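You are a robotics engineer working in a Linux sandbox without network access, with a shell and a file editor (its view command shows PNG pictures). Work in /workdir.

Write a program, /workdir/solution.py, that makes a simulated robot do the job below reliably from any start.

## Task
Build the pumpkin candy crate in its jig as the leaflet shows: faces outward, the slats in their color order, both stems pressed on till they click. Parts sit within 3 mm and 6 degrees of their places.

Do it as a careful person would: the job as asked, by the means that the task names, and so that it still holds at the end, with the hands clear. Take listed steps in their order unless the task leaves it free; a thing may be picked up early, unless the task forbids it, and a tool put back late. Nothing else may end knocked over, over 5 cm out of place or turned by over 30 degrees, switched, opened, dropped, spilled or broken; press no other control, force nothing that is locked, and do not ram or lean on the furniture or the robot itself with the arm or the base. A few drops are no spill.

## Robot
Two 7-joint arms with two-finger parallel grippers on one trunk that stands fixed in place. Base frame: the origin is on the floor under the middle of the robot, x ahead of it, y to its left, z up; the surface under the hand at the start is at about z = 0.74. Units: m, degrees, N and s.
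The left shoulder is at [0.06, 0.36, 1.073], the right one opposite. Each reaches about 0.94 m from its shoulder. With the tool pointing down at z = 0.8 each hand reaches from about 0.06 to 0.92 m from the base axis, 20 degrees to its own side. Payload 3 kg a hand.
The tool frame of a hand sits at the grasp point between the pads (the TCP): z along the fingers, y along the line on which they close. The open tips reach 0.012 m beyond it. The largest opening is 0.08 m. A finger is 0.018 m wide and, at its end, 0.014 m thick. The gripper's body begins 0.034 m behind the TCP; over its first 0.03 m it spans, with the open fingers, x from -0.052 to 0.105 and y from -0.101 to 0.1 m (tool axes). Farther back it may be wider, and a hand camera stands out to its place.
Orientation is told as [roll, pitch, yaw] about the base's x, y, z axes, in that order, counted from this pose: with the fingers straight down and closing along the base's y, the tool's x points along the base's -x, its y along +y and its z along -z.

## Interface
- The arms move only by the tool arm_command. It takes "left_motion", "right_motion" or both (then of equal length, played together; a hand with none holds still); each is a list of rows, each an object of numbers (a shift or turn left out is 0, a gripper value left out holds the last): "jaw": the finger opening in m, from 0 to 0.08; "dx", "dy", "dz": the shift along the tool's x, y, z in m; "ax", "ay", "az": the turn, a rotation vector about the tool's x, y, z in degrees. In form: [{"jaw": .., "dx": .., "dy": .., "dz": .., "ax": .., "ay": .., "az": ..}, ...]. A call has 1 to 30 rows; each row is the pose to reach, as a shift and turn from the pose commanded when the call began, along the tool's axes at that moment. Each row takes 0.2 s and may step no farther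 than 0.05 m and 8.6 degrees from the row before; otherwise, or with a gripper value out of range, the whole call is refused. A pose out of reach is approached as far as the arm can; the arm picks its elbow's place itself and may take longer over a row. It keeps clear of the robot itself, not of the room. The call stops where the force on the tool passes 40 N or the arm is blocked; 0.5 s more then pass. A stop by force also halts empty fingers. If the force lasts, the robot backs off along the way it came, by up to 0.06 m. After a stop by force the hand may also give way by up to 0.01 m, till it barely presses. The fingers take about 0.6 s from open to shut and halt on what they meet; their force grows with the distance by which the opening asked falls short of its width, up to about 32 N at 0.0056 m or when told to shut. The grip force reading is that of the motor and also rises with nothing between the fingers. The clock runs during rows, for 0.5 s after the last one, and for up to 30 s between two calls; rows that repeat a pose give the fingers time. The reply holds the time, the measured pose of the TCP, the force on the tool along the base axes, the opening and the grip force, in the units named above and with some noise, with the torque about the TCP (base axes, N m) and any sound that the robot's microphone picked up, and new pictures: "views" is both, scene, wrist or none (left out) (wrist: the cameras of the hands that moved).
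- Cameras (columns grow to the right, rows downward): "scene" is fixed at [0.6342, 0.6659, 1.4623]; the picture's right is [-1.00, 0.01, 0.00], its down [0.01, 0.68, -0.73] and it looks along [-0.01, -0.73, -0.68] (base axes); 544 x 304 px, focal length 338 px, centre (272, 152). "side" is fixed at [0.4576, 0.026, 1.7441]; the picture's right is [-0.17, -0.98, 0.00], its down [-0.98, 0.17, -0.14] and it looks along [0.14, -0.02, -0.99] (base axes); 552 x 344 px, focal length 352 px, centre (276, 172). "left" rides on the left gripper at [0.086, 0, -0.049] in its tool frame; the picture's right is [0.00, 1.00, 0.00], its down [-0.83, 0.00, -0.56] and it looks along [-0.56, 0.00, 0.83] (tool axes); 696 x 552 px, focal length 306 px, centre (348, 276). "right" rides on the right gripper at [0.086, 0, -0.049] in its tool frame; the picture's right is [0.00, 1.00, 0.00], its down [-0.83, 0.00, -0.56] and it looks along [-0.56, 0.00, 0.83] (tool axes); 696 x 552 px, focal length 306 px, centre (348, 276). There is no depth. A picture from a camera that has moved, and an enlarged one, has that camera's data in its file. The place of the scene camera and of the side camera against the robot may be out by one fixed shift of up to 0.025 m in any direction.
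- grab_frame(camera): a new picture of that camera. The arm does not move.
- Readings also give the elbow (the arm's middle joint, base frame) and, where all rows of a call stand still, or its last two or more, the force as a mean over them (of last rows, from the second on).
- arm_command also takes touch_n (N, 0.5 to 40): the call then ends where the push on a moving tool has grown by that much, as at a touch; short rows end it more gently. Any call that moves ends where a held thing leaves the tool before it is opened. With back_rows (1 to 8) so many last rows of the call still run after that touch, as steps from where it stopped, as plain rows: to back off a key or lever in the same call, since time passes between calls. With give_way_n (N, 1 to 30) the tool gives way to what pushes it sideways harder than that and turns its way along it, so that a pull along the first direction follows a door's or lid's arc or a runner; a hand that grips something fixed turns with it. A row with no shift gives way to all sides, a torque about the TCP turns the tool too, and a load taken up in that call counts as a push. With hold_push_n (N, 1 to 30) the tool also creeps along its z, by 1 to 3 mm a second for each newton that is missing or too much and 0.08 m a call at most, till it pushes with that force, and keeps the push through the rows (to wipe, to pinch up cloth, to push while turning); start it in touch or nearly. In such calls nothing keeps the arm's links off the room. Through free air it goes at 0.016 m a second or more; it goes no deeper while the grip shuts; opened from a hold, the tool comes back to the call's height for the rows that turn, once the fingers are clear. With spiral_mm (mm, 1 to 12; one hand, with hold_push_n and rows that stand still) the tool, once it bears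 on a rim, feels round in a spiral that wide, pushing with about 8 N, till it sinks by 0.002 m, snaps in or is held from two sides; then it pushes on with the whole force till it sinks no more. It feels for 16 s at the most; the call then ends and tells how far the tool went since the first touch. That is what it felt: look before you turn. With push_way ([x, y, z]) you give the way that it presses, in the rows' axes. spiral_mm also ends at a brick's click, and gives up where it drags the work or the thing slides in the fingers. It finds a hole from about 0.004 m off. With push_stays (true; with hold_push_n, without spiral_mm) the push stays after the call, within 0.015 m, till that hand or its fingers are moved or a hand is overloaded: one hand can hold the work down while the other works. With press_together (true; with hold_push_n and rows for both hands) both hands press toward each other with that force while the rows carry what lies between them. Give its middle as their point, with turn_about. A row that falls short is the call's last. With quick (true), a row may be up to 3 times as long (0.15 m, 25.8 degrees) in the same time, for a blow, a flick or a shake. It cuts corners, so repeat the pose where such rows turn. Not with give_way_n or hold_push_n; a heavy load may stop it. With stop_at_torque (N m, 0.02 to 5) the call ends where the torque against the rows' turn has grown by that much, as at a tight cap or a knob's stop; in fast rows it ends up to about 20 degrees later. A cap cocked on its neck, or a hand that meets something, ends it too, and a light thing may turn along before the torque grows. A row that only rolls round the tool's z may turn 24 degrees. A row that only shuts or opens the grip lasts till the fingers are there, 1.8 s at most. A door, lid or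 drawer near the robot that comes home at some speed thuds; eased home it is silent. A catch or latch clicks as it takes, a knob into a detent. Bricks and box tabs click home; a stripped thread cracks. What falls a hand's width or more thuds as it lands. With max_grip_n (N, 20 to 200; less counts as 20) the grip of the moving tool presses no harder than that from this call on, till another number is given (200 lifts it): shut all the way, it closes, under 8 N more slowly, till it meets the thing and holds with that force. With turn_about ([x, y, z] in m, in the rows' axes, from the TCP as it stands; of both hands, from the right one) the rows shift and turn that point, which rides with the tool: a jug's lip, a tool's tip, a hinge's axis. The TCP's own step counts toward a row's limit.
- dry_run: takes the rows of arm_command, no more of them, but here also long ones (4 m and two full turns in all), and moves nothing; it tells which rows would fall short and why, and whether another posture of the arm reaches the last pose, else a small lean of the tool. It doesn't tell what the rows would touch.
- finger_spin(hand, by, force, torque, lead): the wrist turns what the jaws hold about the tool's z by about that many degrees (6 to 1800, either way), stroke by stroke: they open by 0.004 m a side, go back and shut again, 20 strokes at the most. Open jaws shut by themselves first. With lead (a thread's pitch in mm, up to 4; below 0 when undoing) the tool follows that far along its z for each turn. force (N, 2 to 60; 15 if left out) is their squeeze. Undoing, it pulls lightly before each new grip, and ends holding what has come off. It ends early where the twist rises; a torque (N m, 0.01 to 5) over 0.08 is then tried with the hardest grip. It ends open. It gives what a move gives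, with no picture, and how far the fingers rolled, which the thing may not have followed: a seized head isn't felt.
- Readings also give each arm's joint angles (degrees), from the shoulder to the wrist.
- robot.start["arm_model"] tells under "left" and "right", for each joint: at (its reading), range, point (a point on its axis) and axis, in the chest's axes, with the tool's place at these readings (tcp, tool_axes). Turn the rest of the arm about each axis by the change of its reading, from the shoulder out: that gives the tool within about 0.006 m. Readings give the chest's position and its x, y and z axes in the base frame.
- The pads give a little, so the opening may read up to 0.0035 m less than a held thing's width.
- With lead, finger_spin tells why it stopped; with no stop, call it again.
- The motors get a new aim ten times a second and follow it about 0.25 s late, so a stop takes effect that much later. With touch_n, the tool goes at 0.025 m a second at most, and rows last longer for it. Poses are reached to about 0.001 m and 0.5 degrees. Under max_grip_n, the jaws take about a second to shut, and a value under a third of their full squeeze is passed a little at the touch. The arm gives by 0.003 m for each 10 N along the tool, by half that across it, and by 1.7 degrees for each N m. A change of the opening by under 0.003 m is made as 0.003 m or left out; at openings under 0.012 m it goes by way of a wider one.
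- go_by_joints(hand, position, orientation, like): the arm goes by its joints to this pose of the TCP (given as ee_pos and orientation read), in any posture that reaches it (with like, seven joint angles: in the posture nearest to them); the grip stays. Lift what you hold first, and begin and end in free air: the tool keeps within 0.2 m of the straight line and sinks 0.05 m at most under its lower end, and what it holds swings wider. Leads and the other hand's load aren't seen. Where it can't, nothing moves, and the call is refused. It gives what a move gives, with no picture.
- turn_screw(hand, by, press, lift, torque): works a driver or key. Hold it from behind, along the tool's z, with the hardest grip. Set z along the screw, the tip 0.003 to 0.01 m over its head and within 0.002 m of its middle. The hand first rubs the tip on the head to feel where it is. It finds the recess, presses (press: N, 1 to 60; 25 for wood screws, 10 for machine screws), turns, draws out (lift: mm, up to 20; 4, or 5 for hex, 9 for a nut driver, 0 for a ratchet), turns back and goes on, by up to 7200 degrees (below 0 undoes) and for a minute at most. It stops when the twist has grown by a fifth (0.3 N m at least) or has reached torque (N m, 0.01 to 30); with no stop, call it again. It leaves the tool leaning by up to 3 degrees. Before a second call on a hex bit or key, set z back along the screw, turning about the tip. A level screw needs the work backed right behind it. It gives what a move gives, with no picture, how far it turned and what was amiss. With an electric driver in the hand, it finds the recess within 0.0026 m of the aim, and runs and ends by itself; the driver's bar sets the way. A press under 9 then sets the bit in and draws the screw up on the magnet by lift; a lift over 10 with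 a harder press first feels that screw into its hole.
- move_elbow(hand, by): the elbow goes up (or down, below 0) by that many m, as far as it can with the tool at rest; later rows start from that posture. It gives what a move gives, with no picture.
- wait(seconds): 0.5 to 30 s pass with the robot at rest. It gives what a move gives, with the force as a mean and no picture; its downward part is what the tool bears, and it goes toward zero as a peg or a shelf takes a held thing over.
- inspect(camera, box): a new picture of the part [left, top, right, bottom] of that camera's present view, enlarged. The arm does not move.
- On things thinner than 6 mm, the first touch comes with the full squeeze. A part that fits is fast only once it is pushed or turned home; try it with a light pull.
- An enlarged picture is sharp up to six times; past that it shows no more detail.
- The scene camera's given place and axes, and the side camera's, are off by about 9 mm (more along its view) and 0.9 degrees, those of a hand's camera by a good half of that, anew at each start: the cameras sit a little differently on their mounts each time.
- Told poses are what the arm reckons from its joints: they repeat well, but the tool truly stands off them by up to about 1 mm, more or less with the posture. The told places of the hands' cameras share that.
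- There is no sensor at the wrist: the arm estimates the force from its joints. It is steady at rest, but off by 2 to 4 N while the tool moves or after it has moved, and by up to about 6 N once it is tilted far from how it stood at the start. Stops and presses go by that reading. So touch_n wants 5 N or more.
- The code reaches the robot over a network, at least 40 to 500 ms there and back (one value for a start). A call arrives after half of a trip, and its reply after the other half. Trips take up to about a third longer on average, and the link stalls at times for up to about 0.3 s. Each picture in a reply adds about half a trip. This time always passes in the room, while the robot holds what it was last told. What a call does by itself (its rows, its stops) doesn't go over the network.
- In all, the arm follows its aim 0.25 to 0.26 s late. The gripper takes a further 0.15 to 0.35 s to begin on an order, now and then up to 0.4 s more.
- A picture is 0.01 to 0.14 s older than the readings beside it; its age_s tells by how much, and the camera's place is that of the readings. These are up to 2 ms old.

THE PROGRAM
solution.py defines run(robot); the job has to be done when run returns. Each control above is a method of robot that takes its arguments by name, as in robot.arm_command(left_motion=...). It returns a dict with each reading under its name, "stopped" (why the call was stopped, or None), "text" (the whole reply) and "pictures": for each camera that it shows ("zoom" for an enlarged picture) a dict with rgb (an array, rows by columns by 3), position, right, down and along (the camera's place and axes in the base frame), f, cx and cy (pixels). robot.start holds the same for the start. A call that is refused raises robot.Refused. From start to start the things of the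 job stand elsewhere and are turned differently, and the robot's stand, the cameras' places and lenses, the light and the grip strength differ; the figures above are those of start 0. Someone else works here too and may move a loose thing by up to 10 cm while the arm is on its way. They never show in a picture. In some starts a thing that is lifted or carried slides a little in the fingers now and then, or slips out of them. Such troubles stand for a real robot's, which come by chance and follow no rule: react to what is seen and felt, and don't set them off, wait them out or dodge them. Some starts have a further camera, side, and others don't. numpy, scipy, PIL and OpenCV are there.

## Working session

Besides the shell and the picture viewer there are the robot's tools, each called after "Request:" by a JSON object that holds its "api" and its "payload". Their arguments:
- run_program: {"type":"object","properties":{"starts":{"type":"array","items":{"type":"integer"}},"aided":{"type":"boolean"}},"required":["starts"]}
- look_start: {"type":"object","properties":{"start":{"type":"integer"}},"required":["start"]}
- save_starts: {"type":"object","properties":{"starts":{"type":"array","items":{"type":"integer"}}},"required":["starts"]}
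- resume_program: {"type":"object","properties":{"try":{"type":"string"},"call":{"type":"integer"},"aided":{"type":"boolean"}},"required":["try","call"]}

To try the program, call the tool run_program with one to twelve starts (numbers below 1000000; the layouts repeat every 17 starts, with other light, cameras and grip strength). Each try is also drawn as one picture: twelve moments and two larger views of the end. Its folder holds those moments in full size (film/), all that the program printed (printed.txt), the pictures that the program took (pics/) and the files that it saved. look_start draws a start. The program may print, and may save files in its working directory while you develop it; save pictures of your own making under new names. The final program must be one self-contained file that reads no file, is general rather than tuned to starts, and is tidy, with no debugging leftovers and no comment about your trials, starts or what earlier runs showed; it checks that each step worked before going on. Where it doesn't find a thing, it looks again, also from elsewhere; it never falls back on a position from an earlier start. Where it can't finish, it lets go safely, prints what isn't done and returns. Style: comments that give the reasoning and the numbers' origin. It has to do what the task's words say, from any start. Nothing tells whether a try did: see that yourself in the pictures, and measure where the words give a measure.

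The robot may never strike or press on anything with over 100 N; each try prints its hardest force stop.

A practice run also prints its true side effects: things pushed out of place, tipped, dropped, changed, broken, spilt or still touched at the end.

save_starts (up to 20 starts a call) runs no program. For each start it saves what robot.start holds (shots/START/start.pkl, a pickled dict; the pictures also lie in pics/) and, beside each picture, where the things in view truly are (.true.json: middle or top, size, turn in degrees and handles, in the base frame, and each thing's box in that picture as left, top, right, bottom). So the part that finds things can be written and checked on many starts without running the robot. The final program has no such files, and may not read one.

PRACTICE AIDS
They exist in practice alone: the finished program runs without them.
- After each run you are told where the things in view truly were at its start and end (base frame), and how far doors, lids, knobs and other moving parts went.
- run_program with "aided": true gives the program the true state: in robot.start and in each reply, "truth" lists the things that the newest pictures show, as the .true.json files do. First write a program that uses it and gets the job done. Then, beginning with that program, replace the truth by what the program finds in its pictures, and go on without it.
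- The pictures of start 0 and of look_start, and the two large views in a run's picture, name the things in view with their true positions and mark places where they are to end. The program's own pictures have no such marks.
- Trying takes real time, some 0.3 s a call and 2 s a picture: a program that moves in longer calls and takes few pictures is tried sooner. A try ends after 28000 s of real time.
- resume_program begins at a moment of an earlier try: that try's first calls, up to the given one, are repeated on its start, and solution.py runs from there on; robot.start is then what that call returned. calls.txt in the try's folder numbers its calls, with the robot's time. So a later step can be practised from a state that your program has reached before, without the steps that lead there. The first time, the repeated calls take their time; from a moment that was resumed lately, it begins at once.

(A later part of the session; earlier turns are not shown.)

```bash
cd /workdir && cat src/b_model.py && cat dev/cast.py && cat dev/build.sh
```

```text
# ---------------------------------------------------------------- the kit and the hands
# Sizes are measured from calibrated close-up pictures, to about 0.3 mm where parts mate.

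DOWN = pose(pitch=180)  # the tool with its fingers straight down, closing along y
BOARD_Z, TABLE_Z = -20, -29
# The middle of the search for the kit, in the robot's frame: amid its work space, over the table's top at 740.
AHEAD = np.array([750, 0, 740 - TABLE_Z])

# The floor and the rack each have a mortise for each end and a slot for each divider.
MORTISE, SLOT = (30.5, 10.5), (25.4, 3.4)
FLOOR = Shape(*slotted((-62, 62), (-105, 105), (BOARD_Z, 0),
                       [(0, s * y, *size) for y, size in ((82, MORTISE), (24, SLOT)) for s in (-1, 1)]))
RACK = Shape(*slotted((-190, 70), (-304.5, -160.5), (BOARD_Z, -2),
                      [(x, y, *size) for x, size in ((15, MORTISE), (-145, SLOT)) for y in (-190, -275)]))
BOARD = Shape(box((-210, 110), 660, (TABLE_Z, BOARD_Z)))
CLEATS = Shape(*[cleat * (s, s, 1) for s in (-1, 1)
                 for cleat in (box((62.5, 76.5), 164, (BOARD_Z, -8)), box(86, (105.5, 119.5), (BOARD_Z, -8)))])
# The slats wait on edge in two notched rails, the dowel in two forks, and the stems in two blocks.
NOTCHES = np.arange(-175, 36, 42)
TEETH = np.reshape(sorted([-196, *NOTCHES - 3.4, *NOTCHES + 3.4, 56]), (-1, 2))
RAILS = Shape(*[box(xs, (y - 9, y + 9), zs) for y in (179, 291)
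                for xs, zs in [((-196, 56), (BOARD_Z, -17))] + [(tooth, (-17, -7)) for tooth in TEETH]])
RESTS = Shape(*[box((a, b), (y - 7, y + 7), (BOARD_Z, top)) for y in (-50, 50)
                for a, b, top in ((-172, -162.4, -3), (-162.4, -149.6, -10), (-149.6, -140, -3))],
              *[box((-167, -143), (y - 12, y + 12), (BOARD_Z, -7)) for y in (-122, 122)])
CRATE = Shape(box(150, 184, (0, 112)))  # the room that the finished crate takes up
TABLE = Shape(box((-330, 400), 1400, (TABLE_Z - 30, TABLE_Z)))

# An end stands on its shoulder with its face toward +y. Its back has two grooves for the slats
# and a notch for the dowel, all 9 deep; its top has the stem's hole.
PUMPKIN = [(58, 0), (69, 26), (73.4, 39.5), (74.8, 54), (72.8, 70), (67.5, 82.5), (59.7, 93.8), (51.4, 101),
           (44.6, 106), (34, 110), (20, 112), (6.4, 112)]
END = Shape(slab(mirrored(PUMPKIN), -1, 10), box(60, 20, (-15, 0)), box(12.8, (-10, -1), (0, 98.5)),
            *[slab([(s * x, z) for x, z in piece], -10, -1) for s in (-1, 1)
              for piece in (PUMPKIN[:8] + [(51.4, 0)], PUMPKIN[8:] + [(6.4, 0), (44.6, 0)])])
STEM_HOLE = pose(0, 4.5, 112)
SLAT = Shape(np.vstack([box(160, 6, 24), box(158, 4, 26)]))
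DIVIDER = Shape(slab(mirrored([(42.5, 0), (42.5, 63), (35.5, 70)]), -3, 3), box(50, 6, (-15, 0)), paint=-0.1)
DOWEL = Shape(lathe((5, -80), (6, -79), (6, 79), (5, 80))[:, [2, 1, 0]])
STEM = Shape(lathe((2.2, -10), (3, -9), (3, 0)), lathe((13, 0), (13, 3), (8.5, 6)),
             lathe((8.5, 6), (7.5, 26), (6, 28)), paint=-0.1)
LYING = pose(z=13.3, pitch=103, yaw=180)  # a stem at rest on the rims of its flange and top

# The paints and woods, as the logarithms of red over green and of blue over green.
TINTS = {'end': (0.64, -0.62), 'divider': (0.12, -0.18), 'dowel': (0.21, -0.37), 'stem': (-0.18, -0.5),
         'black slat': (0.14, -0.15), 'green slat': (-0.15, -0.52), 'purple slat': (0.31, 0.26)}

# The hand in its tool frame, from its description and pictures: palm, one finger, and camera and wrist behind.
PALM = Shape(box(38, 202, (-105, -35)))
FINGER = Shape(np.vstack([box(18, (0, 14), (11, 12)), box(21, (0, 25), (-35, -20))]))
WRIST = Shape(box((-52, -19), 32, (-80, -45)),
              slab([(71, -63), (97, -50), (109, -69), (85, -82)], -15, 15),
              slab([(19, -93), (19, -101), (80, -69), (80, -77)], -6, 6),
              lathe((31, -92), (31, -108)), lathe((44, -108), (60, -125), (60, -260)))
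MOUNT = pose(86, 0, -49, roll=-34.2, yaw=90)  # the hand camera, before it is calibrated


@dataclass(eq=False)
class Grip:
    """A way to hold a part: the tool's pose on it, the width between the pads, and how unwelcome it is."""
    T: np.ndarray
    width: float
    cost: float = 0.0
    true: bool = True  # whether the part keeps its pose as the pads close on it
    gap: float = 7  # on each side of the part, as the fingers go past it
    skew: float = 0  # how far the hand is rolled off the part's faces; the pads turn the part by that as they close

    @property
    def opening(self):
        return min(self.width + 2 * self.gap, 80)


def grips(width, spots, tilts, frame=np.eye(4), true=True):
    """Grips that close along the frame's y at the (x, z, cost) spots, with the camera on either side."""
    return [Grip(frame @ pose(x, 0, z, pitch=tilt) @ pose(yaw=yaw) @ DOWN, width, cost + 0.1 * abs(tilt), true)
            for (x, z, cost), tilt, yaw in product(spots, tilts, (0, 180))]


def stem_grips(frame):
    """Grips on a fallen stem, closing along this frame's y. It is stubby enough for the pads to span it any way."""
    y, slant = put(inv(frame), STEM.corners)[:, 1], np.degrees(np.arcsin(min(abs(frame[2, 1]), 1)))
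    frame, width, cost = frame @ pose(y=(y.min() + y.max()) / 2), np.ptp(y), slant / 15
    found = grips(width, [(0, z, cost + z / 8) for z in (2.5, 5.5, 10)], range(-45, 46, 15), frame, slant < 1)
    if slant < 1:  # by the flange alone, where something stands beside the rest
        flange = put(inv(frame), (0, 0, 1.5))[0]
        found += grips(width, [(k * flange, 5.5, 1 + k) for k in (0.8, 1.4)], range(-30, 31, 15), frame, False)
    for side in (-1, 1):  # by the very tips, for the farthest reach
        found += grips(width, [(6 * side, 5.5, cost + 4)], [45 * side], frame, False)
    return found


def rim_grips(shape, width):
    """Grips on a fallen plate's two faces, at whichever part of its rim stands out."""
    found = []
    for angle in range(45, 316, 45):
        frame = pose(z=(shape.low + shape.high)[2] / 2, pitch=angle)
        X = put(inv(frame), shape.corners)
        x, _, z = X[X[:, 2] > X[:, 2].max() - 1].mean(0)
        found += grips(width, [(x, z - 12, 10), (x, z, 14)], (0, -20, 20, -40, 40), frame)
    return found


def flat_grips(width, spot, heights):
    """Grips for a plate that lies on either face, across a spot at which it is narrow enough for the jaws."""
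    return [grip for roll, z in product((90, -90), heights)
            for grip in grips(width, [(0, z, 10 + z / 2)], STEEP_TILTS, spot @ pose(roll=roll) @ pose(yaw=90))]


TILTS, STEEP_TILTS = (0, -10, 10, -20, 20, -30, 30), range(-60, 61, 15)
TENON = pose(z=-11.5)
# A grip costs more as the pads get less of the part, or take it farther off its middle.
END_GRIPS = (grips(20, [(0, 89, 0), (0, 93, 2), (0, 99, 5)], TILTS + (-40, 40))
             + rim_grips(END, 20) + flat_grips(60, TENON, (3, 6, 11)))
# The hand follows a slat down between the ends only if it holds it off the middle, with its camera over one of them.
# One that lies flat is taken by its edges, also off the middle, which leaves room for the other hand.
SLAT_GRIPS = (grips(6, [(x, z, x / 20 + z - 9) for x in (0, 20, 32, 41, 47) for z in (9, 12)], range(-20, 21, 5))
              + grips(6, [(68, 9, 8), (68, 15, 12)], range(-45, 46, 15))
              + grips(6, [(70, 0, 8), (79, 0, 12)], (60, 75, 90))
              + grips(26, [(x, z, 8 + abs(x - 50) / 10 + z / 2) for x in (0, 25, 50, 72) for z in (5, 10, 13)],
                      STEEP_TILTS, pose(roll=90)))
# The palm cannot sink below the ends' tops, so a divider is held by the upper 9 mm of its rim.
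DIVIDER_GRIPS = (grips(6, [(x, 73, x / 20) for x in (0, 12, 22)], TILTS[:5]) + rim_grips(DIVIDER, 6)
                 + flat_grips(50, TENON, (5, 10, 13)) + flat_grips(70, pose(36, 0, 35, pitch=90), (5, 10, 13)))
# Beside the crate the palm has room only past its ends, so a dowel that lies there is taken by its tip.
DOWEL_GRIPS = (grips(12, [(x, z, x / 10 + z - 1) for x in (0, 25, 50, 62, 68, 74) for z in (1, 7.5)], TILTS)
               + grips(12, [(x, z, x / 10 + z) for x in (62, 68, 74) for z in (3, 7.5)], (-60, -45, -38, 38, 45, 60)))
# A hand that leans toward a lying stem's top can stand it up; most other grips only serve to lay it elsewhere.
RIGHTING_GRIPS = grips(25, [(-6, 17, 0)], (-58, -66))
STEM_GRIPS = (grips(23, [(0, 21, 0)], TILTS[:3]) + grips(25, [(0, 19, 3)], (-20, -32, -45))
              + RIGHTING_GRIPS + stem_grips(inv(LYING) @ pose(-10, 0, 11)))


@dataclass
class Kind:
    """What all parts of one shape have in common."""
    name: str
    shape: Shape
    grips: list
    turns: list  # the turns after which the part is the same as before
    doubles: list  # sets of turns after which it only looks much the same
    axis: int = None  # of a round part


def wheeled(height, *angles):
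    """Turns of a part in its own plane, about the point at this height."""
    return [pose(z=height, pitch=angle) @ pose(z=-height) for angle in angles]


HALF_TURN = [pose(), pose(yaw=180)]
KINDS = {kind.name: kind for kind in (
    Kind('end', END, END_GRIPS, [pose()], [wheeled(56, *range(45, 360, 45)), HALF_TURN[1:], wheeled(56, 180)]),
    Kind('slat', SLAT, SLAT_GRIPS, HALF_TURN + [pose(roll=180), pose(pitch=180)], []),
    Kind('divider', DIVIDER, DIVIDER_GRIPS, HALF_TURN, [wheeled(27.5, 90, 180, 270), wheeled(35, 180)]),
    Kind('dowel', DOWEL, DOWEL_GRIPS, HALF_TURN, [], axis=0),
    Kind('stem', STEM, STEM_GRIPS, [pose(yaw=a) for a in range(0, 360, 30)], [], axis=2))}

# A play tells how far a pose may be off, as standard deviations: along x, y and z, then about them.
RACK_PLAY = (1, 1, 0.3, 0.5, 0.5, 1)  # in its slot on the board
REST_PLAY = (1.5, 1.5, 0.2, 0.3, 0.3, 3)  # on a known surface
LOOSE_PLAY = (1.5, 1.5, 1.5, 3, 3, 3)  # anyhow, after a rough search
SEAT_PLAY = (0.5, 0.5, 0.2, 0.2, 0.2, 0.5)  # the joints of the kit have about 0.5 mm to either side
DROP_PLAY = (0.6, 0.6, 2, 0.8, 0.8, 0.4)  # let go in its joint, it may have stuck on the way down
GRIP_PLAY = (2.5, 0.4, 2.5, 0.5, 3, 0.5)  # a held part can slide and pivot between the pads, but hardly across them
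FIRM_PLAY = (0.01, 0.4, 0.01, 0.5, 0.01, 0.5)  # the same, where too little of it shows to tell a slide or pivot
ARM_PLAY = (0.8, 0.8, 0.8, 0.1, 0.1, 0.1)  # the tool stands up to 1 mm off its told pose
MOUNT_PLAY = (3, 3, 6, 0.5, 0.5, 0.5)  # a hand camera's given place is off most along its view


class Part(Body):
    """A piece of the kit, at the pose where it was last seen or is now held."""

    def __init__(self, kind, *homes):
        """homes are the slots in which it may wait. A stem may lie anywhere, so it begins as lost."""
        self.kind, self.homes, self.lost = KINDS[kind], homes, kind == 'stem'
        super().__init__(None if self.lost else homes[0], self.kind.shape)
        self.middle = self.shape.extremes(60, self.shape.paint).mean(0)
        self.size = (self.shape.high - self.shape.low).max()
        self.failed = []  # the tool's poses at which the fingers did not get hold of it
        self.laid = []  # the poses at which it has been laid down for a new grip
        self.play = LOOSE_PLAY if self.lost else RACK_PLAY
        self.rename(kind)

    def rename(self, name):
        self.name, self.tint = name, TINTS.get(name)

    @property
    def centre(self):
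        return put(self.world, self.middle)

    def level(self):
        """Rolls the model of a round part about its axis, till its y lies level as its grips expect."""
        k, R = self.kind.axis, self.T[:3, :3]
        if k is not None and abs(R[2, k]) < 0.99:
            y = np.cross((0, 0, 1), R[:, k])
            self.T[:3, :3] = Rotation.align_vectors([R[:, k], y], np.eye(3)[[k, 1]])[0].as_matrix()

    def rest(self, bodies):
        """Lets the model sink, and tip by up to 8 degrees, till its middle is as low as the bodies under it allow."""
        X, middle = put(self.T, self.shape.points[::2]), self.centre
        over = X + (0, 0, 5)
        room = np.min([body.meets(over, over - (0, 0, 1)) for body in bodies], axis=0).clip(0, 200) - 5
        lift = np.c_[np.ones(len(X)), np.radians(np.cross(X - middle, (0, 0, 1))[:, :2])]
        free = room > -4.9  # the others lie against a wall
        lowest = linprog((1, 0, 0), -lift[free], room[free], bounds=[(-8, 20), (-8, 8), (-8, 8)])
        if lowest.success:
            z, *tip = lowest.x
            self.T = nudge([*middle + (0, 0, z), *tip, 0]) @ pose(*-middle) @ self.T

    def miss(self, goal):
        """How far the corners that go in first, the lowest ones, are from where they would be at the goal."""
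        there = put(goal, self.shape.corners)
        return (put(self.world, self.shape.corners) - there)[there[:, 2] < there[:, 2].min() + 1.5]

    def near(self, T, distance):
        return np.linalg.norm(put(T, self.middle) - self.centre) < distance

    def sits(self, goal):
        """Whether it is at the goal in any of its turns, with a margin on the task's 3 mm and 6 degrees."""
        middle = pose(*self.middle)
        return any((apart(self.world @ middle, goal @ turn @ middle) < (2.6, 5)).all() for turn in self.kind.turns)


# colours of the kit's parts in the first wide pictures of every try
exec(open('/workdir/dev/off.py').read())
import json,os,re
from PIL import Image
Y0={**dict.fromkeys((5,7,8,12,13),-90),**dict.fromkeys((10,11,14,15),-40),**dict.fromkeys((0,1,3),10),**dict.fromkeys((2,4,6,9,16),60)}
def view(p,n):
    d=json.load(open(p.replace('png','json'))); T=np.eye(4); T[:3,:3]=np.array([d['right'],d['down'],d['along']]).T
    T[:3,3]=1000*np.array(d['position'])-(751,Y0[n%17],769); d['rgb']=np.array(Image.open(p).convert('RGB'))
    tool=Body(T@inv(MOUNT)); return View(d,tool,Body(MOUNT),hand(tool,80)[:3])
def pics(r): return sorted(glob.glob(r+'/pics/*_zoom.png'),key=lambda p:int(os.path.basename(p).split('_')[0]))
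if __name__=='__main__':
    j=fakejob(); out={}
    W=np.array(list(product(range(-200,101,10),range(-320,321,10),[BOARD_Z])),float)
    for r in sorted(glob.glob('/workdir/runs/0[23]*_start*'))[::-1]:
        n=int(r.split('start')[1]); P=pics(r)
        if len(P)<30 or (n,0) in out or not P[0].endswith('003_zoom.png'): continue
        for k in (0,1):
            v=view(P[k],n); c=np.median(sample(np.float32(v.rgb),v.pixels(W))[v.sees(W,j.scene(),j.board)],axis=0)
            out[n,k]=c
    pickle.dump(out,open('/tmp/cast.pkl','wb'))
    K=list(out); C=np.log(np.array([out[k] for k in K])+25); t=C[:,::2]-C[:,1:2]
    print(len(K),'median',np.median(t,0),np.median([out[k] for k in K],0),'sd',t.std(0)); print(np.percentile(t,[0,2,10,90,98,100],axis=0).T, np.percentile([out[k][1] for k in K],[0,5,50,95,100]))
    for i in np.argsort(-np.hypot(*(t-np.median(t,0)).T))[:14]: print(K[i],t[i],out[K[i]])
#!/bin/bash
# build.sh [final]
cd /workdir
if [ "$1" = final ]; then cat src/*.py > solution.py; else cat src/*.py dev/dbg.py > solution.py; fi
python3 -c "import solution" && wc -l solution.py
```

```bash
cd /workdir && cat src/d_arm.py && sed -n 1,330p src/f_job.py
```

```text
# ---------------------------------------------------------------- the arms

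def hand(tool, opening):
    """The bodies of a hand on this frame: two fingers, the palm, the wrist."""
    return [Body(pose(yaw=yaw) @ pose(y=opening / 2), FINGER, tool) for yaw in (0, 180)] + [
        Body(np.eye(4), shape, tool) for shape in (PALM, WRIST)]


def aimed(target, heading, slope, distance):
    """The tool's pose whose camera looks at the target from so far, toward the heading and down the slope."""
    camera = pose(*target, yaw=heading) @ pose(pitch=slope - 55.8) @ DOWN @ pose(roll=-34.2, yaw=90)
    return camera @ pose(z=-distance) @ inv(MOUNT)


class Arm:
    """One arm with its hand and camera. Every move is reckoned from where the tool was last seen to be."""

    def __init__(self, robot, side, stand):
        self.robot, self.side, self.stand = robot, side, stand
        self.sign = 1 if side == 'left' else -1
        start = robot.start
        shoulder = start['arm_model'][side]['point'][0] @ np.array(start['chest axes']) + start['chest position']
        self.shoulder = 1000 * shoulder - AHEAD
        self.lens, self.mount = start['pictures'][side], Body(MOUNT)
        self.tool, self.load, self.grip, self.clicks = Body(np.eye(4)), None, None, 0
        self.note(start)
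        self.easy_posture = self.joints

    def note(self, reply):
        """Takes in a reply's readings. The tool rides on the told pose, offset by what the pictures last showed."""
        position, orientation = np.array(reply[self.side + '_ee_pos']), reply[self.side + '_orientation']
        told = pose(*(1000 * position - AHEAD), *orientation) @ DOWN
        self.tool = Body(self.tool.T, parent=Body(told, parent=self.stand))
        self.joints, self.opening = reply[self.side + '_joint angles'], 1000 * reply[self.side + '_gripper_width']
        self.clicks += 'snap' in str(reply.get('heard'))
        if self.load:
            self.load.parent = self.tool

    def hand(self):
        return hand(self.tool, self.opening)

    def slack(self, T):
        """How much farther the arm could stretch with the tool at T.

        By the arm model the last joint crosses 207 behind the TCP, the wrist lies 88 beside
        that, and the arm is 719 long from shoulder to wrist.
        """
        x, y, z = put(inv(T) @ self.stand.T, self.shoulder)
        return 719 - np.hypot(np.hypot(x, y) - 88, z + 207)

    def drawn_in(self, T, slack):
        """The pose, shifted level toward the shoulder if it leaves the arm less than this slack."""
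        way = (put(self.stand.T, self.shoulder) - T[:3, 3]) * (1, 1, 0)
        return pose(*way / np.linalg.norm(way) * max(0, slack - self.slack(T))) @ T

    def lean_and_yaw(self, T):
        """Splits the tool's orientation into a lean off the vertical and a yaw on the last joint's range."""
        x, y, z = T[:3, 2]
        lean = np.array([y, -x, 0]) * np.degrees(np.arctan2(np.hypot(x, y), -z)) / (np.hypot(x, y) + 1e-12)
        level = nudge(np.r_[0, 0, 0, -lean]) @ T @ DOWN
        x, y, _ = T[:3, 3] - put(self.stand.T, self.shoulder)
        # The last joint stands mid-range with the hand turned 45 inward of the arm's heading.
        middle = np.degrees(np.arctan2(y, x)) - 45 * self.sign
        turned = (np.degrees(np.arctan2(level[1, 0], level[0, 0])) - middle + 180) % 360 - 180
        return lean, middle + turned, abs(turned)

    def line(self, A, B, step=40, turn=8):
        """The poses on the straight way from A to B, at most a step and a turn apart (a row may take 50 and 8.6)."""
        a, b = (np.r_[T[:3, 3], lean, yaw] for T in (A, B) for lean, yaw, _ in [self.lean_and_yaw(T)])
        angle = np.linalg.norm((b - a)[3:6]) + abs((b - a)[6])
        n = int(np.ceil(max(np.linalg.norm((b - a)[:3]) / step, angle / turn, 1e-3)))
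        return [nudge(v[:6]) @ pose(yaw=v[6]) @ DOWN for v in np.linspace(a, b, n + 1)[1:]]

    def rows(self, start, poses, jaw=None):
        """The poses as the robot takes them: shifts in m and turns, from the start and in its axes."""
        shifts = [offset(start, T) / (1000, 1000, 1000, 1, 1, 1) for T in poses]
        rows = [dict(zip(('dx', 'dy', 'dz', 'ax', 'ay', 'az'), shift.tolist())) for shift in shifts]
        return {self.side + '_motion': rows if jaw is None else [dict(row, jaw=jaw / 1000) for row in rows]}

    def reaches(self, *poses):
        """Asks the robot whether the arm could pass through these poses in turn."""
        way = [T for A, B in zip((self.tool.world,) + poses, poses) for T in self.line(A, B, 400, 60)]
        return not any('fall short' in key for key in self.robot.dry_run(**self.rows(self.tool.world, way[:30])))

    def follow(self, poses, jaw=None, touch=None):
        """Runs through the poses and lets the arm settle. Tells whether a touch of so many N cut that short."""
        poses = [self.tool.world] + poses + poses[-1:] * 3  # the arm follows its aim 0.25 s late
        guard = {'touch_n': touch} if touch else {}
        for i in range(0, len(poses) - 1, 22):  # 22 rows keep a call's turn under half a circle
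            reply = self.robot.arm_command(**self.rows(poses[i], poses[i + 1:i + 23], jaw), **guard)
            self.note(reply)
            stopped = reply['stopped'] or ''
            if self.load and ('left the tool' in stopped or self.opening < 2):
                self.load.lost = True
                self.unload()
                self.set_jaws(self.grip.opening)  # the fingers may have shut on it where it landed
                raise Trouble('it slipped from the fingers')
            if touch and 'as was asked' in stopped:
                return True
            if stopped:
                raise Trouble(f'the {self.side} arm was {stopped}')
            if any('out of reach' in key for key in reply) and (apart(self.tool.world, poses[-1]) > 4).any():
                raise NoWay(f'the {self.side} arm fell short')
        return False

    def move(self, T, step=20, **options):
        return self.follow(self.line(self.tool.world, T, step), **options)

    def set_jaws(self, opening):
        self.follow([self.tool.world] * 2, jaw=opening)  # with the settling rows, time for the fingers' whole way

    def pinch(self, least):
        """Shuts the fingers in their smallest steps of 3 mm, on something that is at least so wide.

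        Shut at once, they would shoot a badly met cone off the table.
        """
        for opening in np.arange(self.opening - 3.3, least - 7, -3.3):
            with suppress(Trouble):  # a thing that only shifts between the pads is also told as having left them
                self.set_jaws(opening)
                if self.opening > opening + 1.5:
                    return self.set_jaws(0)

    def go_by_joints(self, T, like):
        told = inv(self.stand.T) @ T @ inv(DOWN)
        orientation = Rotation.from_matrix(told[:3, :3]).as_euler('xyz', degrees=True)
        with suppress(self.robot.Refused):
            self.note(self.robot.go_by_joints(hand=self.side, position=((told[:3, 3] + AHEAD) / 1000).tolist(),
                                              orientation=orientation.tolist(), like=np.array(like).tolist()))

    def straighten(self):
        """The first and third joints creep against each other from move to move. This unwinds them before one stops."""
        if abs(self.joints[2]) > 15 or abs(self.joints[4]) > 90:
            self.go_by_joints(self.tool.parent.world, np.multiply(self.joints, (0, 1, 0, 1, 0, 1, 1)))

    def untangle(self):
        """Frees a wrist that has wound up against a stop: up, turning only where it must, then on by the joints."""
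        turns = [nudge(np.r_[0, 0, 0, turn]) for turn in 15 * np.vstack([np.zeros(3), np.eye(3), -np.eye(3)])]
        for _ in np.arange(self.tool.world[2, 3], 250, 30):  # by the joints it may sink 50, and the crate is 140 high
            steps = [self.drawn_in(raised(self.tool.world @ turn, 30), 5) for turn in turns]
            if self.move(next(filter(self.reaches, steps), steps[0]), touch=15):
                raise NoWay(f'the {self.side} hand has met something')
        self.go_by_joints(pose(-200, 280 * self.sign, 350, yaw=-45 * self.sign) @ DOWN, self.easy_posture)

    def unload(self):
        if self.load:
            self.load.ride_on(None)
        self.load = None

    def travel(self, goal, obstacles, jaw=None, hover=False):
        """Goes up, across and down, as low as keeps it 12 mm from everything. To hover, it also ends that clear."""
        start, ghost = self.tool.world, Body(np.eye(4))
        moving = hand(ghost, self.opening) + ([] if jaw is None else hand(ghost, jaw)[:2])
        slack = min(3, self.slack(start), self.slack(goal))
        if self.load:
            moving.append(Body(self.load.T, self.load.shape, ghost))

        def free(T, gap=12):
            ghost.T = self.drawn_in(T, slack)
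            return clearance(moving, obstacles, gap) >= gap

        def tight(leg):
            return not all(free(T, 5) for T in self.line(*leg, 10))

        def routes(back, top):
            A, B = (raised(T, max(0, top - T[2, 3])) for T in (start, goal))
            yield [A, pose(x=-back) @ A, pose(x=-back) @ B, B] if back else [A, B]  # round by the robot, or straight
            # A part that slips should not fall far. An upright hand may stay lower if it turns last or first.
            if self.load and not back and max(A[2, 2], B[2, 2]) < -0.85:
                shift = pose(*(B - A)[:3, 3])
                yield from ([A, T, B] for T in (shift @ A, inv(shift) @ B)
                            if self.slack(T) > 20 and self.lean_and_yaw(T)[2] < 150)

        while hover and not free(goal):
            goal = raised(goal, 15)
        heights = np.arange(min(start[2, 3], goal[2, 3]), 420, 15)
        for corners in chain.from_iterable(starmap(routes, product((0, 80, 160), heights))):
            legs = list(zip([start] + corners, corners + [goal]))
            if all(map(free, corners)) and all(free(T) for A, B in legs[1:-1] for T in self.line(A, B, 15)):
                break
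        else:
            raise NoWay(f'there is no free way for the {self.side} hand')
        # Where the way up or down is tight it is felt out. Each corner is repeated, or the arm would cut it.
        for careful, stretch in groupby(legs, tight):
            way = [T for A, B in stretch for T in self.line(A, B, 20 if self.load else 40) + [B]]
            if self.follow([self.drawn_in(T, slack) for T in way], jaw, touch=15 if careful else None):
                raise NoWay(f'the {self.side} hand has met something')

    def feel_down(self, goal):
        """Lowers the fingers to the goal beside a part. Tells whether they got there."""
        if self.move(goal, step=5, touch=12):  # the tips may just have met what a thin part lies on
            self.move(backed(self.tool.world, 1.5))
        return apart(self.tool.world, goal)[0] < 4

    def picture(self, points, hands):
        """A picture enlarged to the points, up to the six times that stay sharp."""
        whole = View(self.lens, self.tool, self.mount, [])
        uv = whole.pixels(points).clip(0, whole.size)
        size = whole.size * np.clip((np.ptp(uv, axis=0) / whole.size).max(), 1 / 6, 1)
        corner = ((uv.min(0) + uv.max(0) - size) / 2).clip(0, whole.size - size)
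        reply = self.robot.inspect(camera=self.side, box=[round(v) for v in np.r_[corner, corner + size]])
        return View(reply['pictures']['zoom'], self.tool, self.mount, hands)


# ---------------------------------------------------------------- the job

# The chamfers guide a part in from about 1.4 off. If one keeps catching, the cameras may err: it is tried to each side.
AIMS = ((0, 0), (0, 0), (0.7, 0.7), (-0.7, -0.7), (0.7, -0.7), (-0.7, 0.7))
# Levels of support: edges laid on a picture by chance get about 0.1, those of a true fit 0.3 to 0.7.
FAINT, SEEN, FOUND, SURE = 0.15, 0.2, 0.25, 0.5
# The left camera's wide looks, as x and y of their targets, heading and slope. The right one's are their mirror images.
SURVEY = ((-60, 130, 0, 56), (-30, 330, -20, 70), (-60, 200, -75, 45), (-60, 60, -25, 35), (-80, 60, 50, 56))
EVERYTHING = box(2000, 2000, 0)  # more than a picture holds
# Free spots before the jig for a stem, which is best laid with its top toward the robot.
LAY_BYS = [(pose(x, y, BOARD_Z, yaw=yaw) @ pose(10) @ LYING, abs(yaw) / 5)
           for (x, y), yaw in product(((-112, -80), (-112, 80), (-190, -85), (-190, 85)), range(-90, 91, 30))]


class Job:
    """The kit as far as it is known, the two arms, and the work of looking and building."""

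    def __init__(self, robot):
        self.robot = robot
        self.stand = Body(np.eye(4))  # the robot's place against the kit
        self.arms = self.left, self.right = [Arm(robot, side, self.stand) for side in ('left', 'right')]
        self.fixtures = [Body(np.eye(4), shape) for shape in (FLOOR, BOARD, RACK, RESTS, CLEATS, RAILS, TABLE)]
        self.floor, self.board, self.rack = self.fixtures[:3]
        # The board's slots fix where the parts wait; each one is looked at before it is taken.
        self.ends = [Part('end', pose(15, y, -2)) for y in (-190, -275)]
        self.dividers = [Part('divider', pose(-145, y, -2)) for y in (-190, -275)]
        self.slats = [Part('slat', pose(x, 235, -4, yaw=90)) for x in NOTCHES]
        self.dowel = Part('dowel', pose(-156, 0, -4, yaw=90))
        self.stems = [Part('stem', pose(-155, 122, -7), pose(-155, -122, -7)) for _ in range(2)]
        self.parts = self.ends + self.dividers + self.slats + [self.dowel] + self.stems
        self.placed, self.first_views = {}, []  # placed tells each finished part's seat

    def other(self, arm):
        return self.right if arm is self.left else self.left

    def holder(self, part):
        return next((arm for arm in self.arms if arm.load is part), None)

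    def scene(self, *without):
        return self.fixtures + [part for part in self.parts if not part.lost and part not in without]

    def obstacles(self, arm):
        return self.scene(arm.load) + self.other(arm).hand()

    def travel(self, arm, goal, jaw=None, hover=False):
        arm.tool.T = np.eye(4)
        arm.travel(goal, self.obstacles(arm), jaw, hover)

    def withdraw(self, arm):
        if arm.load:  # it keeps low over the board
            return self.travel(arm, pose(-130, 270 * arm.sign, 100, yaw=-45 * arm.sign) @ DOWN, hover=True)
        post = aimed((-50, 40 * arm.sign, 0), -60 * arm.sign, 45, 600)
        if apart(arm.tool.world, post)[0] > 10:
            self.travel(arm, post)
        arm.straighten()

    def park(self, *arms):
        """Takes the hands out of each other's way, the higher one first."""
        for arm in sorted(arms, key=lambda arm: -arm.tool.world[2, 3]):
            try:
                self.withdraw(arm)
            except NoWay:
                arm.untangle()
                self.withdraw(arm)

    # ------------------------------------------------------------ looking

    def picture(self, arm, points):
        arm.tool.T = np.eye(4)
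        return arm.picture(points, arm.hand()[:3] + self.other(arm).hand())

    def watch(self, arm, target, stations, screens=()):
        """Takes the camera to the first (heading, slope, distance) from which the target is in plain view."""
        hands = self.other(arm).hand()
        for heading, slope, distance in stations:
            T = aimed(target, heading, slope, distance)
            eye, moving = put(T, MOUNT[:3, 3]), hand(Body(T), arm.opening)
            hidden = any(body.meets(eye, [target], 10)[0] < 1 for body in hands[2:]) or any(
                body.meets(eye, [target])[0] < 1 - 25 / distance for body in screens)
            if (arm.slack(T) > 10 and not hidden and clearance(moving, hands, 60) >= 60
                    and clearance(moving, self.scene()) >= 30 and arm.reaches(T)):
                self.travel(arm, T)
                return True
        return False

    def find_kit(self):
        """Finds the board anywhere in view by its colours: dark floor and slats, orange ends, pale wood."""
        swatches = [((95, 65, 50), product(range(-50, 51, 20), range(-95, 96, 19), [0])),
                    ((235, 190, 125), product((-125, -105, -85, 85, 100), range(-140, 141, 20), [BOARD_Z])),
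                    ((200, 85, 20), product(range(-35, 66, 25), (-190, -275), (50, 75, 100))),
                    ((65, 65, 55), product(NOTCHES, range(175, 296, 30), [3]))]
        X, expected = map(np.array, zip(*[(p, np.log(np.add(c, 25))) for c, points in swatches for p in points]))
        expected -= expected.mean(0)
        for x, y in ((-250, 220), (-330, 330)):
            for arm in self.arms:
                arm.move(pose(x, y * arm.sign, 300) @ DOWN, step=40)
            views = [self.picture(arm, EVERYTHING) for arm in self.arms]

            def match(poses):
                total = 0
                for view in views:
                    uv = view.pixels(spread(poses, X))
                    inside = view.within(uv)[..., None]
                    seen = sample(cv2.GaussianBlur(view.image, (0, 0), 1.5), uv) * inside
                    seen -= seen.sum(1, keepdims=True) / inside.sum(1, keepdims=True).clip(1) * inside
                    total = total + (seen * expected).sum((1, 2)) / np.sqrt((seen ** 2).sum((1, 2)) + 5)
                return total

            guesses = nudge(RNG.uniform(-1, 1, (20000, 6)) * [200, 350, 0, 0, 0, 180])
            self.stand.T = inv(hunt(match, guesses, np.array([15, 15, 0, 0, 0, 6]), 7))
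            free = {self.stand: (6, 6, 1, 0, 0, 1), **{arm.mount: MOUNT_PLAY for arm in self.arms}}
            fit(list(product(views, self.landmarks())), free, self.scene(), (16, 8, 0))
            if support(views, self.floor, self.scene()) > 0.3:
                return views
            self.stand.T = np.eye(4)
        raise Trouble('the kit is nowhere in view')

    def landmarks(self):
        """What stands still and has clear edges."""
        return [self.floor, self.board, self.rack] + [
            part for part in self.parts if part.parent is None and not part.lost and part.kind.name != 'stem']

    def survey(self):
        """Wide pictures of the board and the table round it, from all sides."""
        views = []
        for arm in self.arms:
            self.park(self.other(arm))
            for x, y, heading, slope in SURVEY:
                stations = [(heading * arm.sign, slope, distance) for distance in (300, 350, 400)]
                if self.watch(arm, (x, y * arm.sign, 0), stations):
                    views.append(self.picture(arm, EVERYTHING))
        self.park(*self.arms)
        return views

    def calibrate(self):
        """Fits the kit's place and both cameras' mounts to pictures from all round; turned views tell them apart."""
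        views = self.find_kit() + self.survey()
        free = {self.stand: (3, 3, 1.5, 0.1, 0.1, 0.5), **{arm.mount: MOUNT_PLAY for arm in self.arms}}
        fit(list(product(views, self.landmarks())), free, self.scene(), (10, 5))
        for end in self.ends:
            self.find_face(end, views)
        free.update({view.tool: np.multiply(ARM_PLAY, 0.5) for view in views})
        fit(list(product(views, self.landmarks())), free, self.scene(), (0, 0))
        return views

    def regroup(self):
        """Draws both hands back, and looks whether the board has been shifted: it only lies on the table."""
        self.park(*self.arms)
        views, before = [self.picture(arm, box(400, 660, 0)) for arm in self.arms], self.stand.T
        fits = []
        for shift, turn, spans in ((0.01, 0, (0,)), (6, 1, (16, 6, 0)), (30, 3, (70, 25, 8, 0))):
            self.stand.T = before
            free = {self.stand: (shift, shift, 0, 0, 0, turn)}
            fit(list(product(views, self.landmarks())), free, self.scene(), spans)
            seen = np.mean([support(views, body, self.scene()) for body in (self.board, self.rack)])
            fits.append((seen - 0.1 * bool(turn), self.stand.T))  # a shift has to be clearly the better fit
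        self.stand.T = max(fits, key=itemgetter(0))[1]

    def colours(self, views, body, X):
        """The colours (as logarithms) of these points of the body, wherever they are seen."""
        X = put(body.world, X)
        seen = [sample(view.image, view.pixels(X))[view.sees(X, self.scene(), body)] for view in views]
        return np.vstack(seen + [np.empty((0, 3))])

    def looks_at(self, part, views):
        """The views at hand and then, if those have not settled the question, close-ups of the part."""
        yield views
        yield self.close_ups(part.centre, part.size + 30)

    def find_face(self, end, views):
        """Turns the end's model so that its +y is the side with the black eyes and mouth."""
        for views in self.looks_at(end, views):
            dark = []
            for y in (10, -10):
                red = self.colours(views, end, list(product(range(-38, 39, 2), [y], range(20, 93, 2))))[:, 0]
                # A face blackens about a quarter of this field, a back none of it; unseen counts as in between.
                dark.append(np.mean(red < np.percentile(red, 70) - 0.6) if len(red) > 700 else 0.08)
            if abs(dark[0] - dark[1]) > 0.03:
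                end.T = end.T @ pose(yaw=180 * (dark[1] > dark[0]))
                return
        end.lost = True
        raise Trouble("an end's face cannot be told from its back")

    def sort_slats(self, views):
        """Puts the slats in the leaflet's order: black, green, purple. Green less blue tells the three apart."""
        X = list(product(range(-70, 71, 5), (-3, 3), (3, 6, 9)))
        for views in self.looks_at(self.slats[2], views):
            tint = {slat: np.median(self.colours(views, slat, X), axis=0) @ (0, 1, -1) for slat in self.slats}
            purple, black, green = np.reshape(sorted(self.slats, key=tint.get), (3, 2))
            if min(tint[black[0]] - tint[purple[1]], tint[green[0]] - tint[black[1]]) > 0.08:
                self.slats = [*black, *green, *purple]
                for slat, colour in zip(self.slats, np.repeat(['black', 'green', 'purple'], 2)):
                    slat.rename(colour + ' slat')
                return
        raise Trouble('the slats are not two each of three colours')

    def frame(self, arm, points):
        """A picture of the points and what is round them, with the tool's true place fitted to the landmarks."""
        view = self.picture(arm, np.vstack([points + corner for corner in box(50, 50, 30)]))
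        fit(list(product([view], self.landmarks())), {view.tool: ARM_PLAY}, self.scene(), (3,))
        return view

    def settle(self, part, views, play):
        """Fits the part to the views, looking farther afield only while the fit is poor. Gives its support."""
        scene, holder, fits = self.scene(), part.parent, []
        pivot = Body(np.eye(4), parent=holder) if holder else Body(pose(*part.centre))
        part.ride_on(pivot)
        start, reach = pivot.T, max(play[:3])
        for scale, spans in ((1, (0, 0)), (1, (3 * reach, reach)), (3, (8 * reach, 3 * reach, reach))):
            pivot.T = start
            fit(list(product(views, [part])), {pivot: np.multiply(play, scale)}, scene, spans)
            fits.append((support(views, part, scene) - 0.02 * len(fits), pivot.T))
            if len(fits) > 1 and max(fit[0] for fit in fits) > SURE:
                break
        pivot.T = max(fits, key=itemgetter(0))[1]
        free = {pivot: np.multiply(play, 0.5), **{view.tool: ARM_PLAY for view in views}}
        free.update({end: SEAT_PLAY for end in self.ends if end in self.placed and end is not part})
        fit(list(product(views, [body for body in self.landmarks() if body is not part] + [part])), free, scene, (0, 0))
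        part.ride_on(holder)
        return support(views, part, scene)

    def try_pose(self, part, views, T, play):
        """Fits the part from a guessed pose, and gives its support and pose."""
        tools = [view.tool.T for view in views]
        part.T, part.lost = T, False
        seen = self.settle(part, views, play)
        for view, tool in zip(views, tools):  # a wrong guess must not bend the next one
            view.tool.T = tool
        return seen, part.T

    def measure(self, part, arms, play):
        """Looks at the part where it should be. Tells whether it is there."""
        points = put(part.world, part.shape.corners)
        return self.settle(part, [self.frame(arm, points) for arm in arms], play) > SEEN

    def confirm(self, part, arm, play):
        if not self.measure(part, [arm], play):
            part.lost = True
            raise Trouble('it is not where it was')

    def close_ups(self, target, size):
        """Up to four pictures of a spot, from well apart."""
        views = []
        for arm in sorted(self.arms, key=lambda arm: -arm.sign * target[1]):
            self.park(self.other(arm))
            for heading, slope in ((-70, 55), (0, 40), (0, 85), (70, 55), (-130, 60)):
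                stations = [(heading * arm.sign + turn, slope + steeper, distance + size) for steeper in (0, 15, -15)
                            for distance in (150, 230) for turn in (0, -20, 20) if slope + steeper < 90]
                if len(views) < 4 and self.watch(arm, target, stations, self.scene()):
                    views.append(self.frame(arm, target + box(size, size, 0)))
            if len(views) > 2:
                break
        return views

    def spots(self, part, views):
        """Places to look for the part: below where it was last, then where wide pictures show its tint."""
        if part.T is not None:
            yield part.centre * (1, 1, 0)
        traces, tried = [Traces(view, part, self.scene()) for view in views or self.survey()], []
        for trace in traces if part.T is not None else []:
            earlier = min(self.first_views, key=lambda view: apart(view.tool.world, trace.view.tool.world) @ (1, 5))
            trace.discount(Traces(earlier, part, self.scene()))

        def allowed(poses):
            return np.all([np.linalg.norm(poses[:, :3, 3] - spot, axis=1) > part.size / 2 for spot in tried], axis=0)

        for _ in range(3):
            tried.append(put(track_down(part, traces, allowed), part.middle))
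            yield tried[-1]

    def guesses(self, part, views, spot, likely):
        """Poses that the part may have near the spot: the likely ones, then some by its traces, well apart."""
        traces, tried = [Traces(view, part, self.scene()) for view in views], []

        def allowed(poses):
            fresh = [((poses[:, :3, :3] * T[:3, :3]).sum((1, 2)) < 1 + 2 * np.cos(np.radians(30)))
                     | (np.linalg.norm(poses[:, :3, 3] - put(T, part.middle), axis=1) > part.size / 3) for T in tried]
            return (np.linalg.norm(poses[:, :3, 3] - spot, axis=1) < part.size + 30) & np.all(fresh, axis=0)

        yield from [T for T in likely if T is not None and allowed(T[None])[0]]
        for _ in range(2 if part in self.stems else 4):
            T = track_down(part, traces, allowed)
            tried += [T @ turn for turn in part.kind.turns]
            yield T

    def recognise(self, part, views, spot, slots):
        """Puts the part's model where its edges fit best near the spot. Gives the support, or 0 if it isn't there."""
        start = part.T

        def tried(T):
            seen, T = self.try_pose(part, views, T, LOOSE_PLAY)
            if any(part.near(twin.world, 5) for twin in self.scene(part) if twin.shape is part.shape):
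                return 0, T
            # A true fit neither hovers nor cuts into anything, though it may lie on a thing that isn't modelled.
            if not any(part.near(slot, 3) for slot in slots):
                seen -= 0.04 * np.clip(abs(clearance([part], self.scene(part))) - 2.5, 0, 5)
            return seen, T

        best = FAINT, start
        for T in self.guesses(part, views, spot, [start, *slots]):
            best = max(best, tried(T), key=itemgetter(0))
            if best[0] > SURE:
                break
        for doubles in part.kind.doubles if best[0] > FAINT else []:
            best = max(best, *[tried(best[1] @ double) for double in doubles], key=itemgetter(0))
        part.lost = best[0] < FOUND
        part.T = start if part.lost else best[1]
        return 0 if part.lost else best[0]

    def find(self, part, seats=(), views=None):
        """Finds a part that may lie anywhere and anyhow: by its traces from afar, then by its edges from near."""
        slots = [*part.homes, *[seat.where() for seat in seats]]
        for spot in self.spots(part, views):
            for _ in range(2):  # if it turns out to lie at the pictures' edge, they are taken anew
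                part.lost, near = True, self.close_ups(spot, part.size + 30)
                best = len(near) > 1 and self.recognise(part, near, spot, slots)
                if not best or np.hypot(*(part.centre - spot)[:2]) < 50:
                    break
                spot = part.centre
            if best:
                part.play, seen = REST_PLAY, part.T
                # Shadows can bend the fit of a thin part, so its height and slope are taken from what it rests on.
                for _ in range(3):
                    part.rest(self.scene(part))
                if self.settle(part, near, REST_PLAY) < best - 0.06:
                    part.T, part.play = seen, LOOSE_PLAY
                if part in self.ends:
                    self.find_face(part, near)
                return part.level()
        raise Trouble('it is nowhere to be seen')
```

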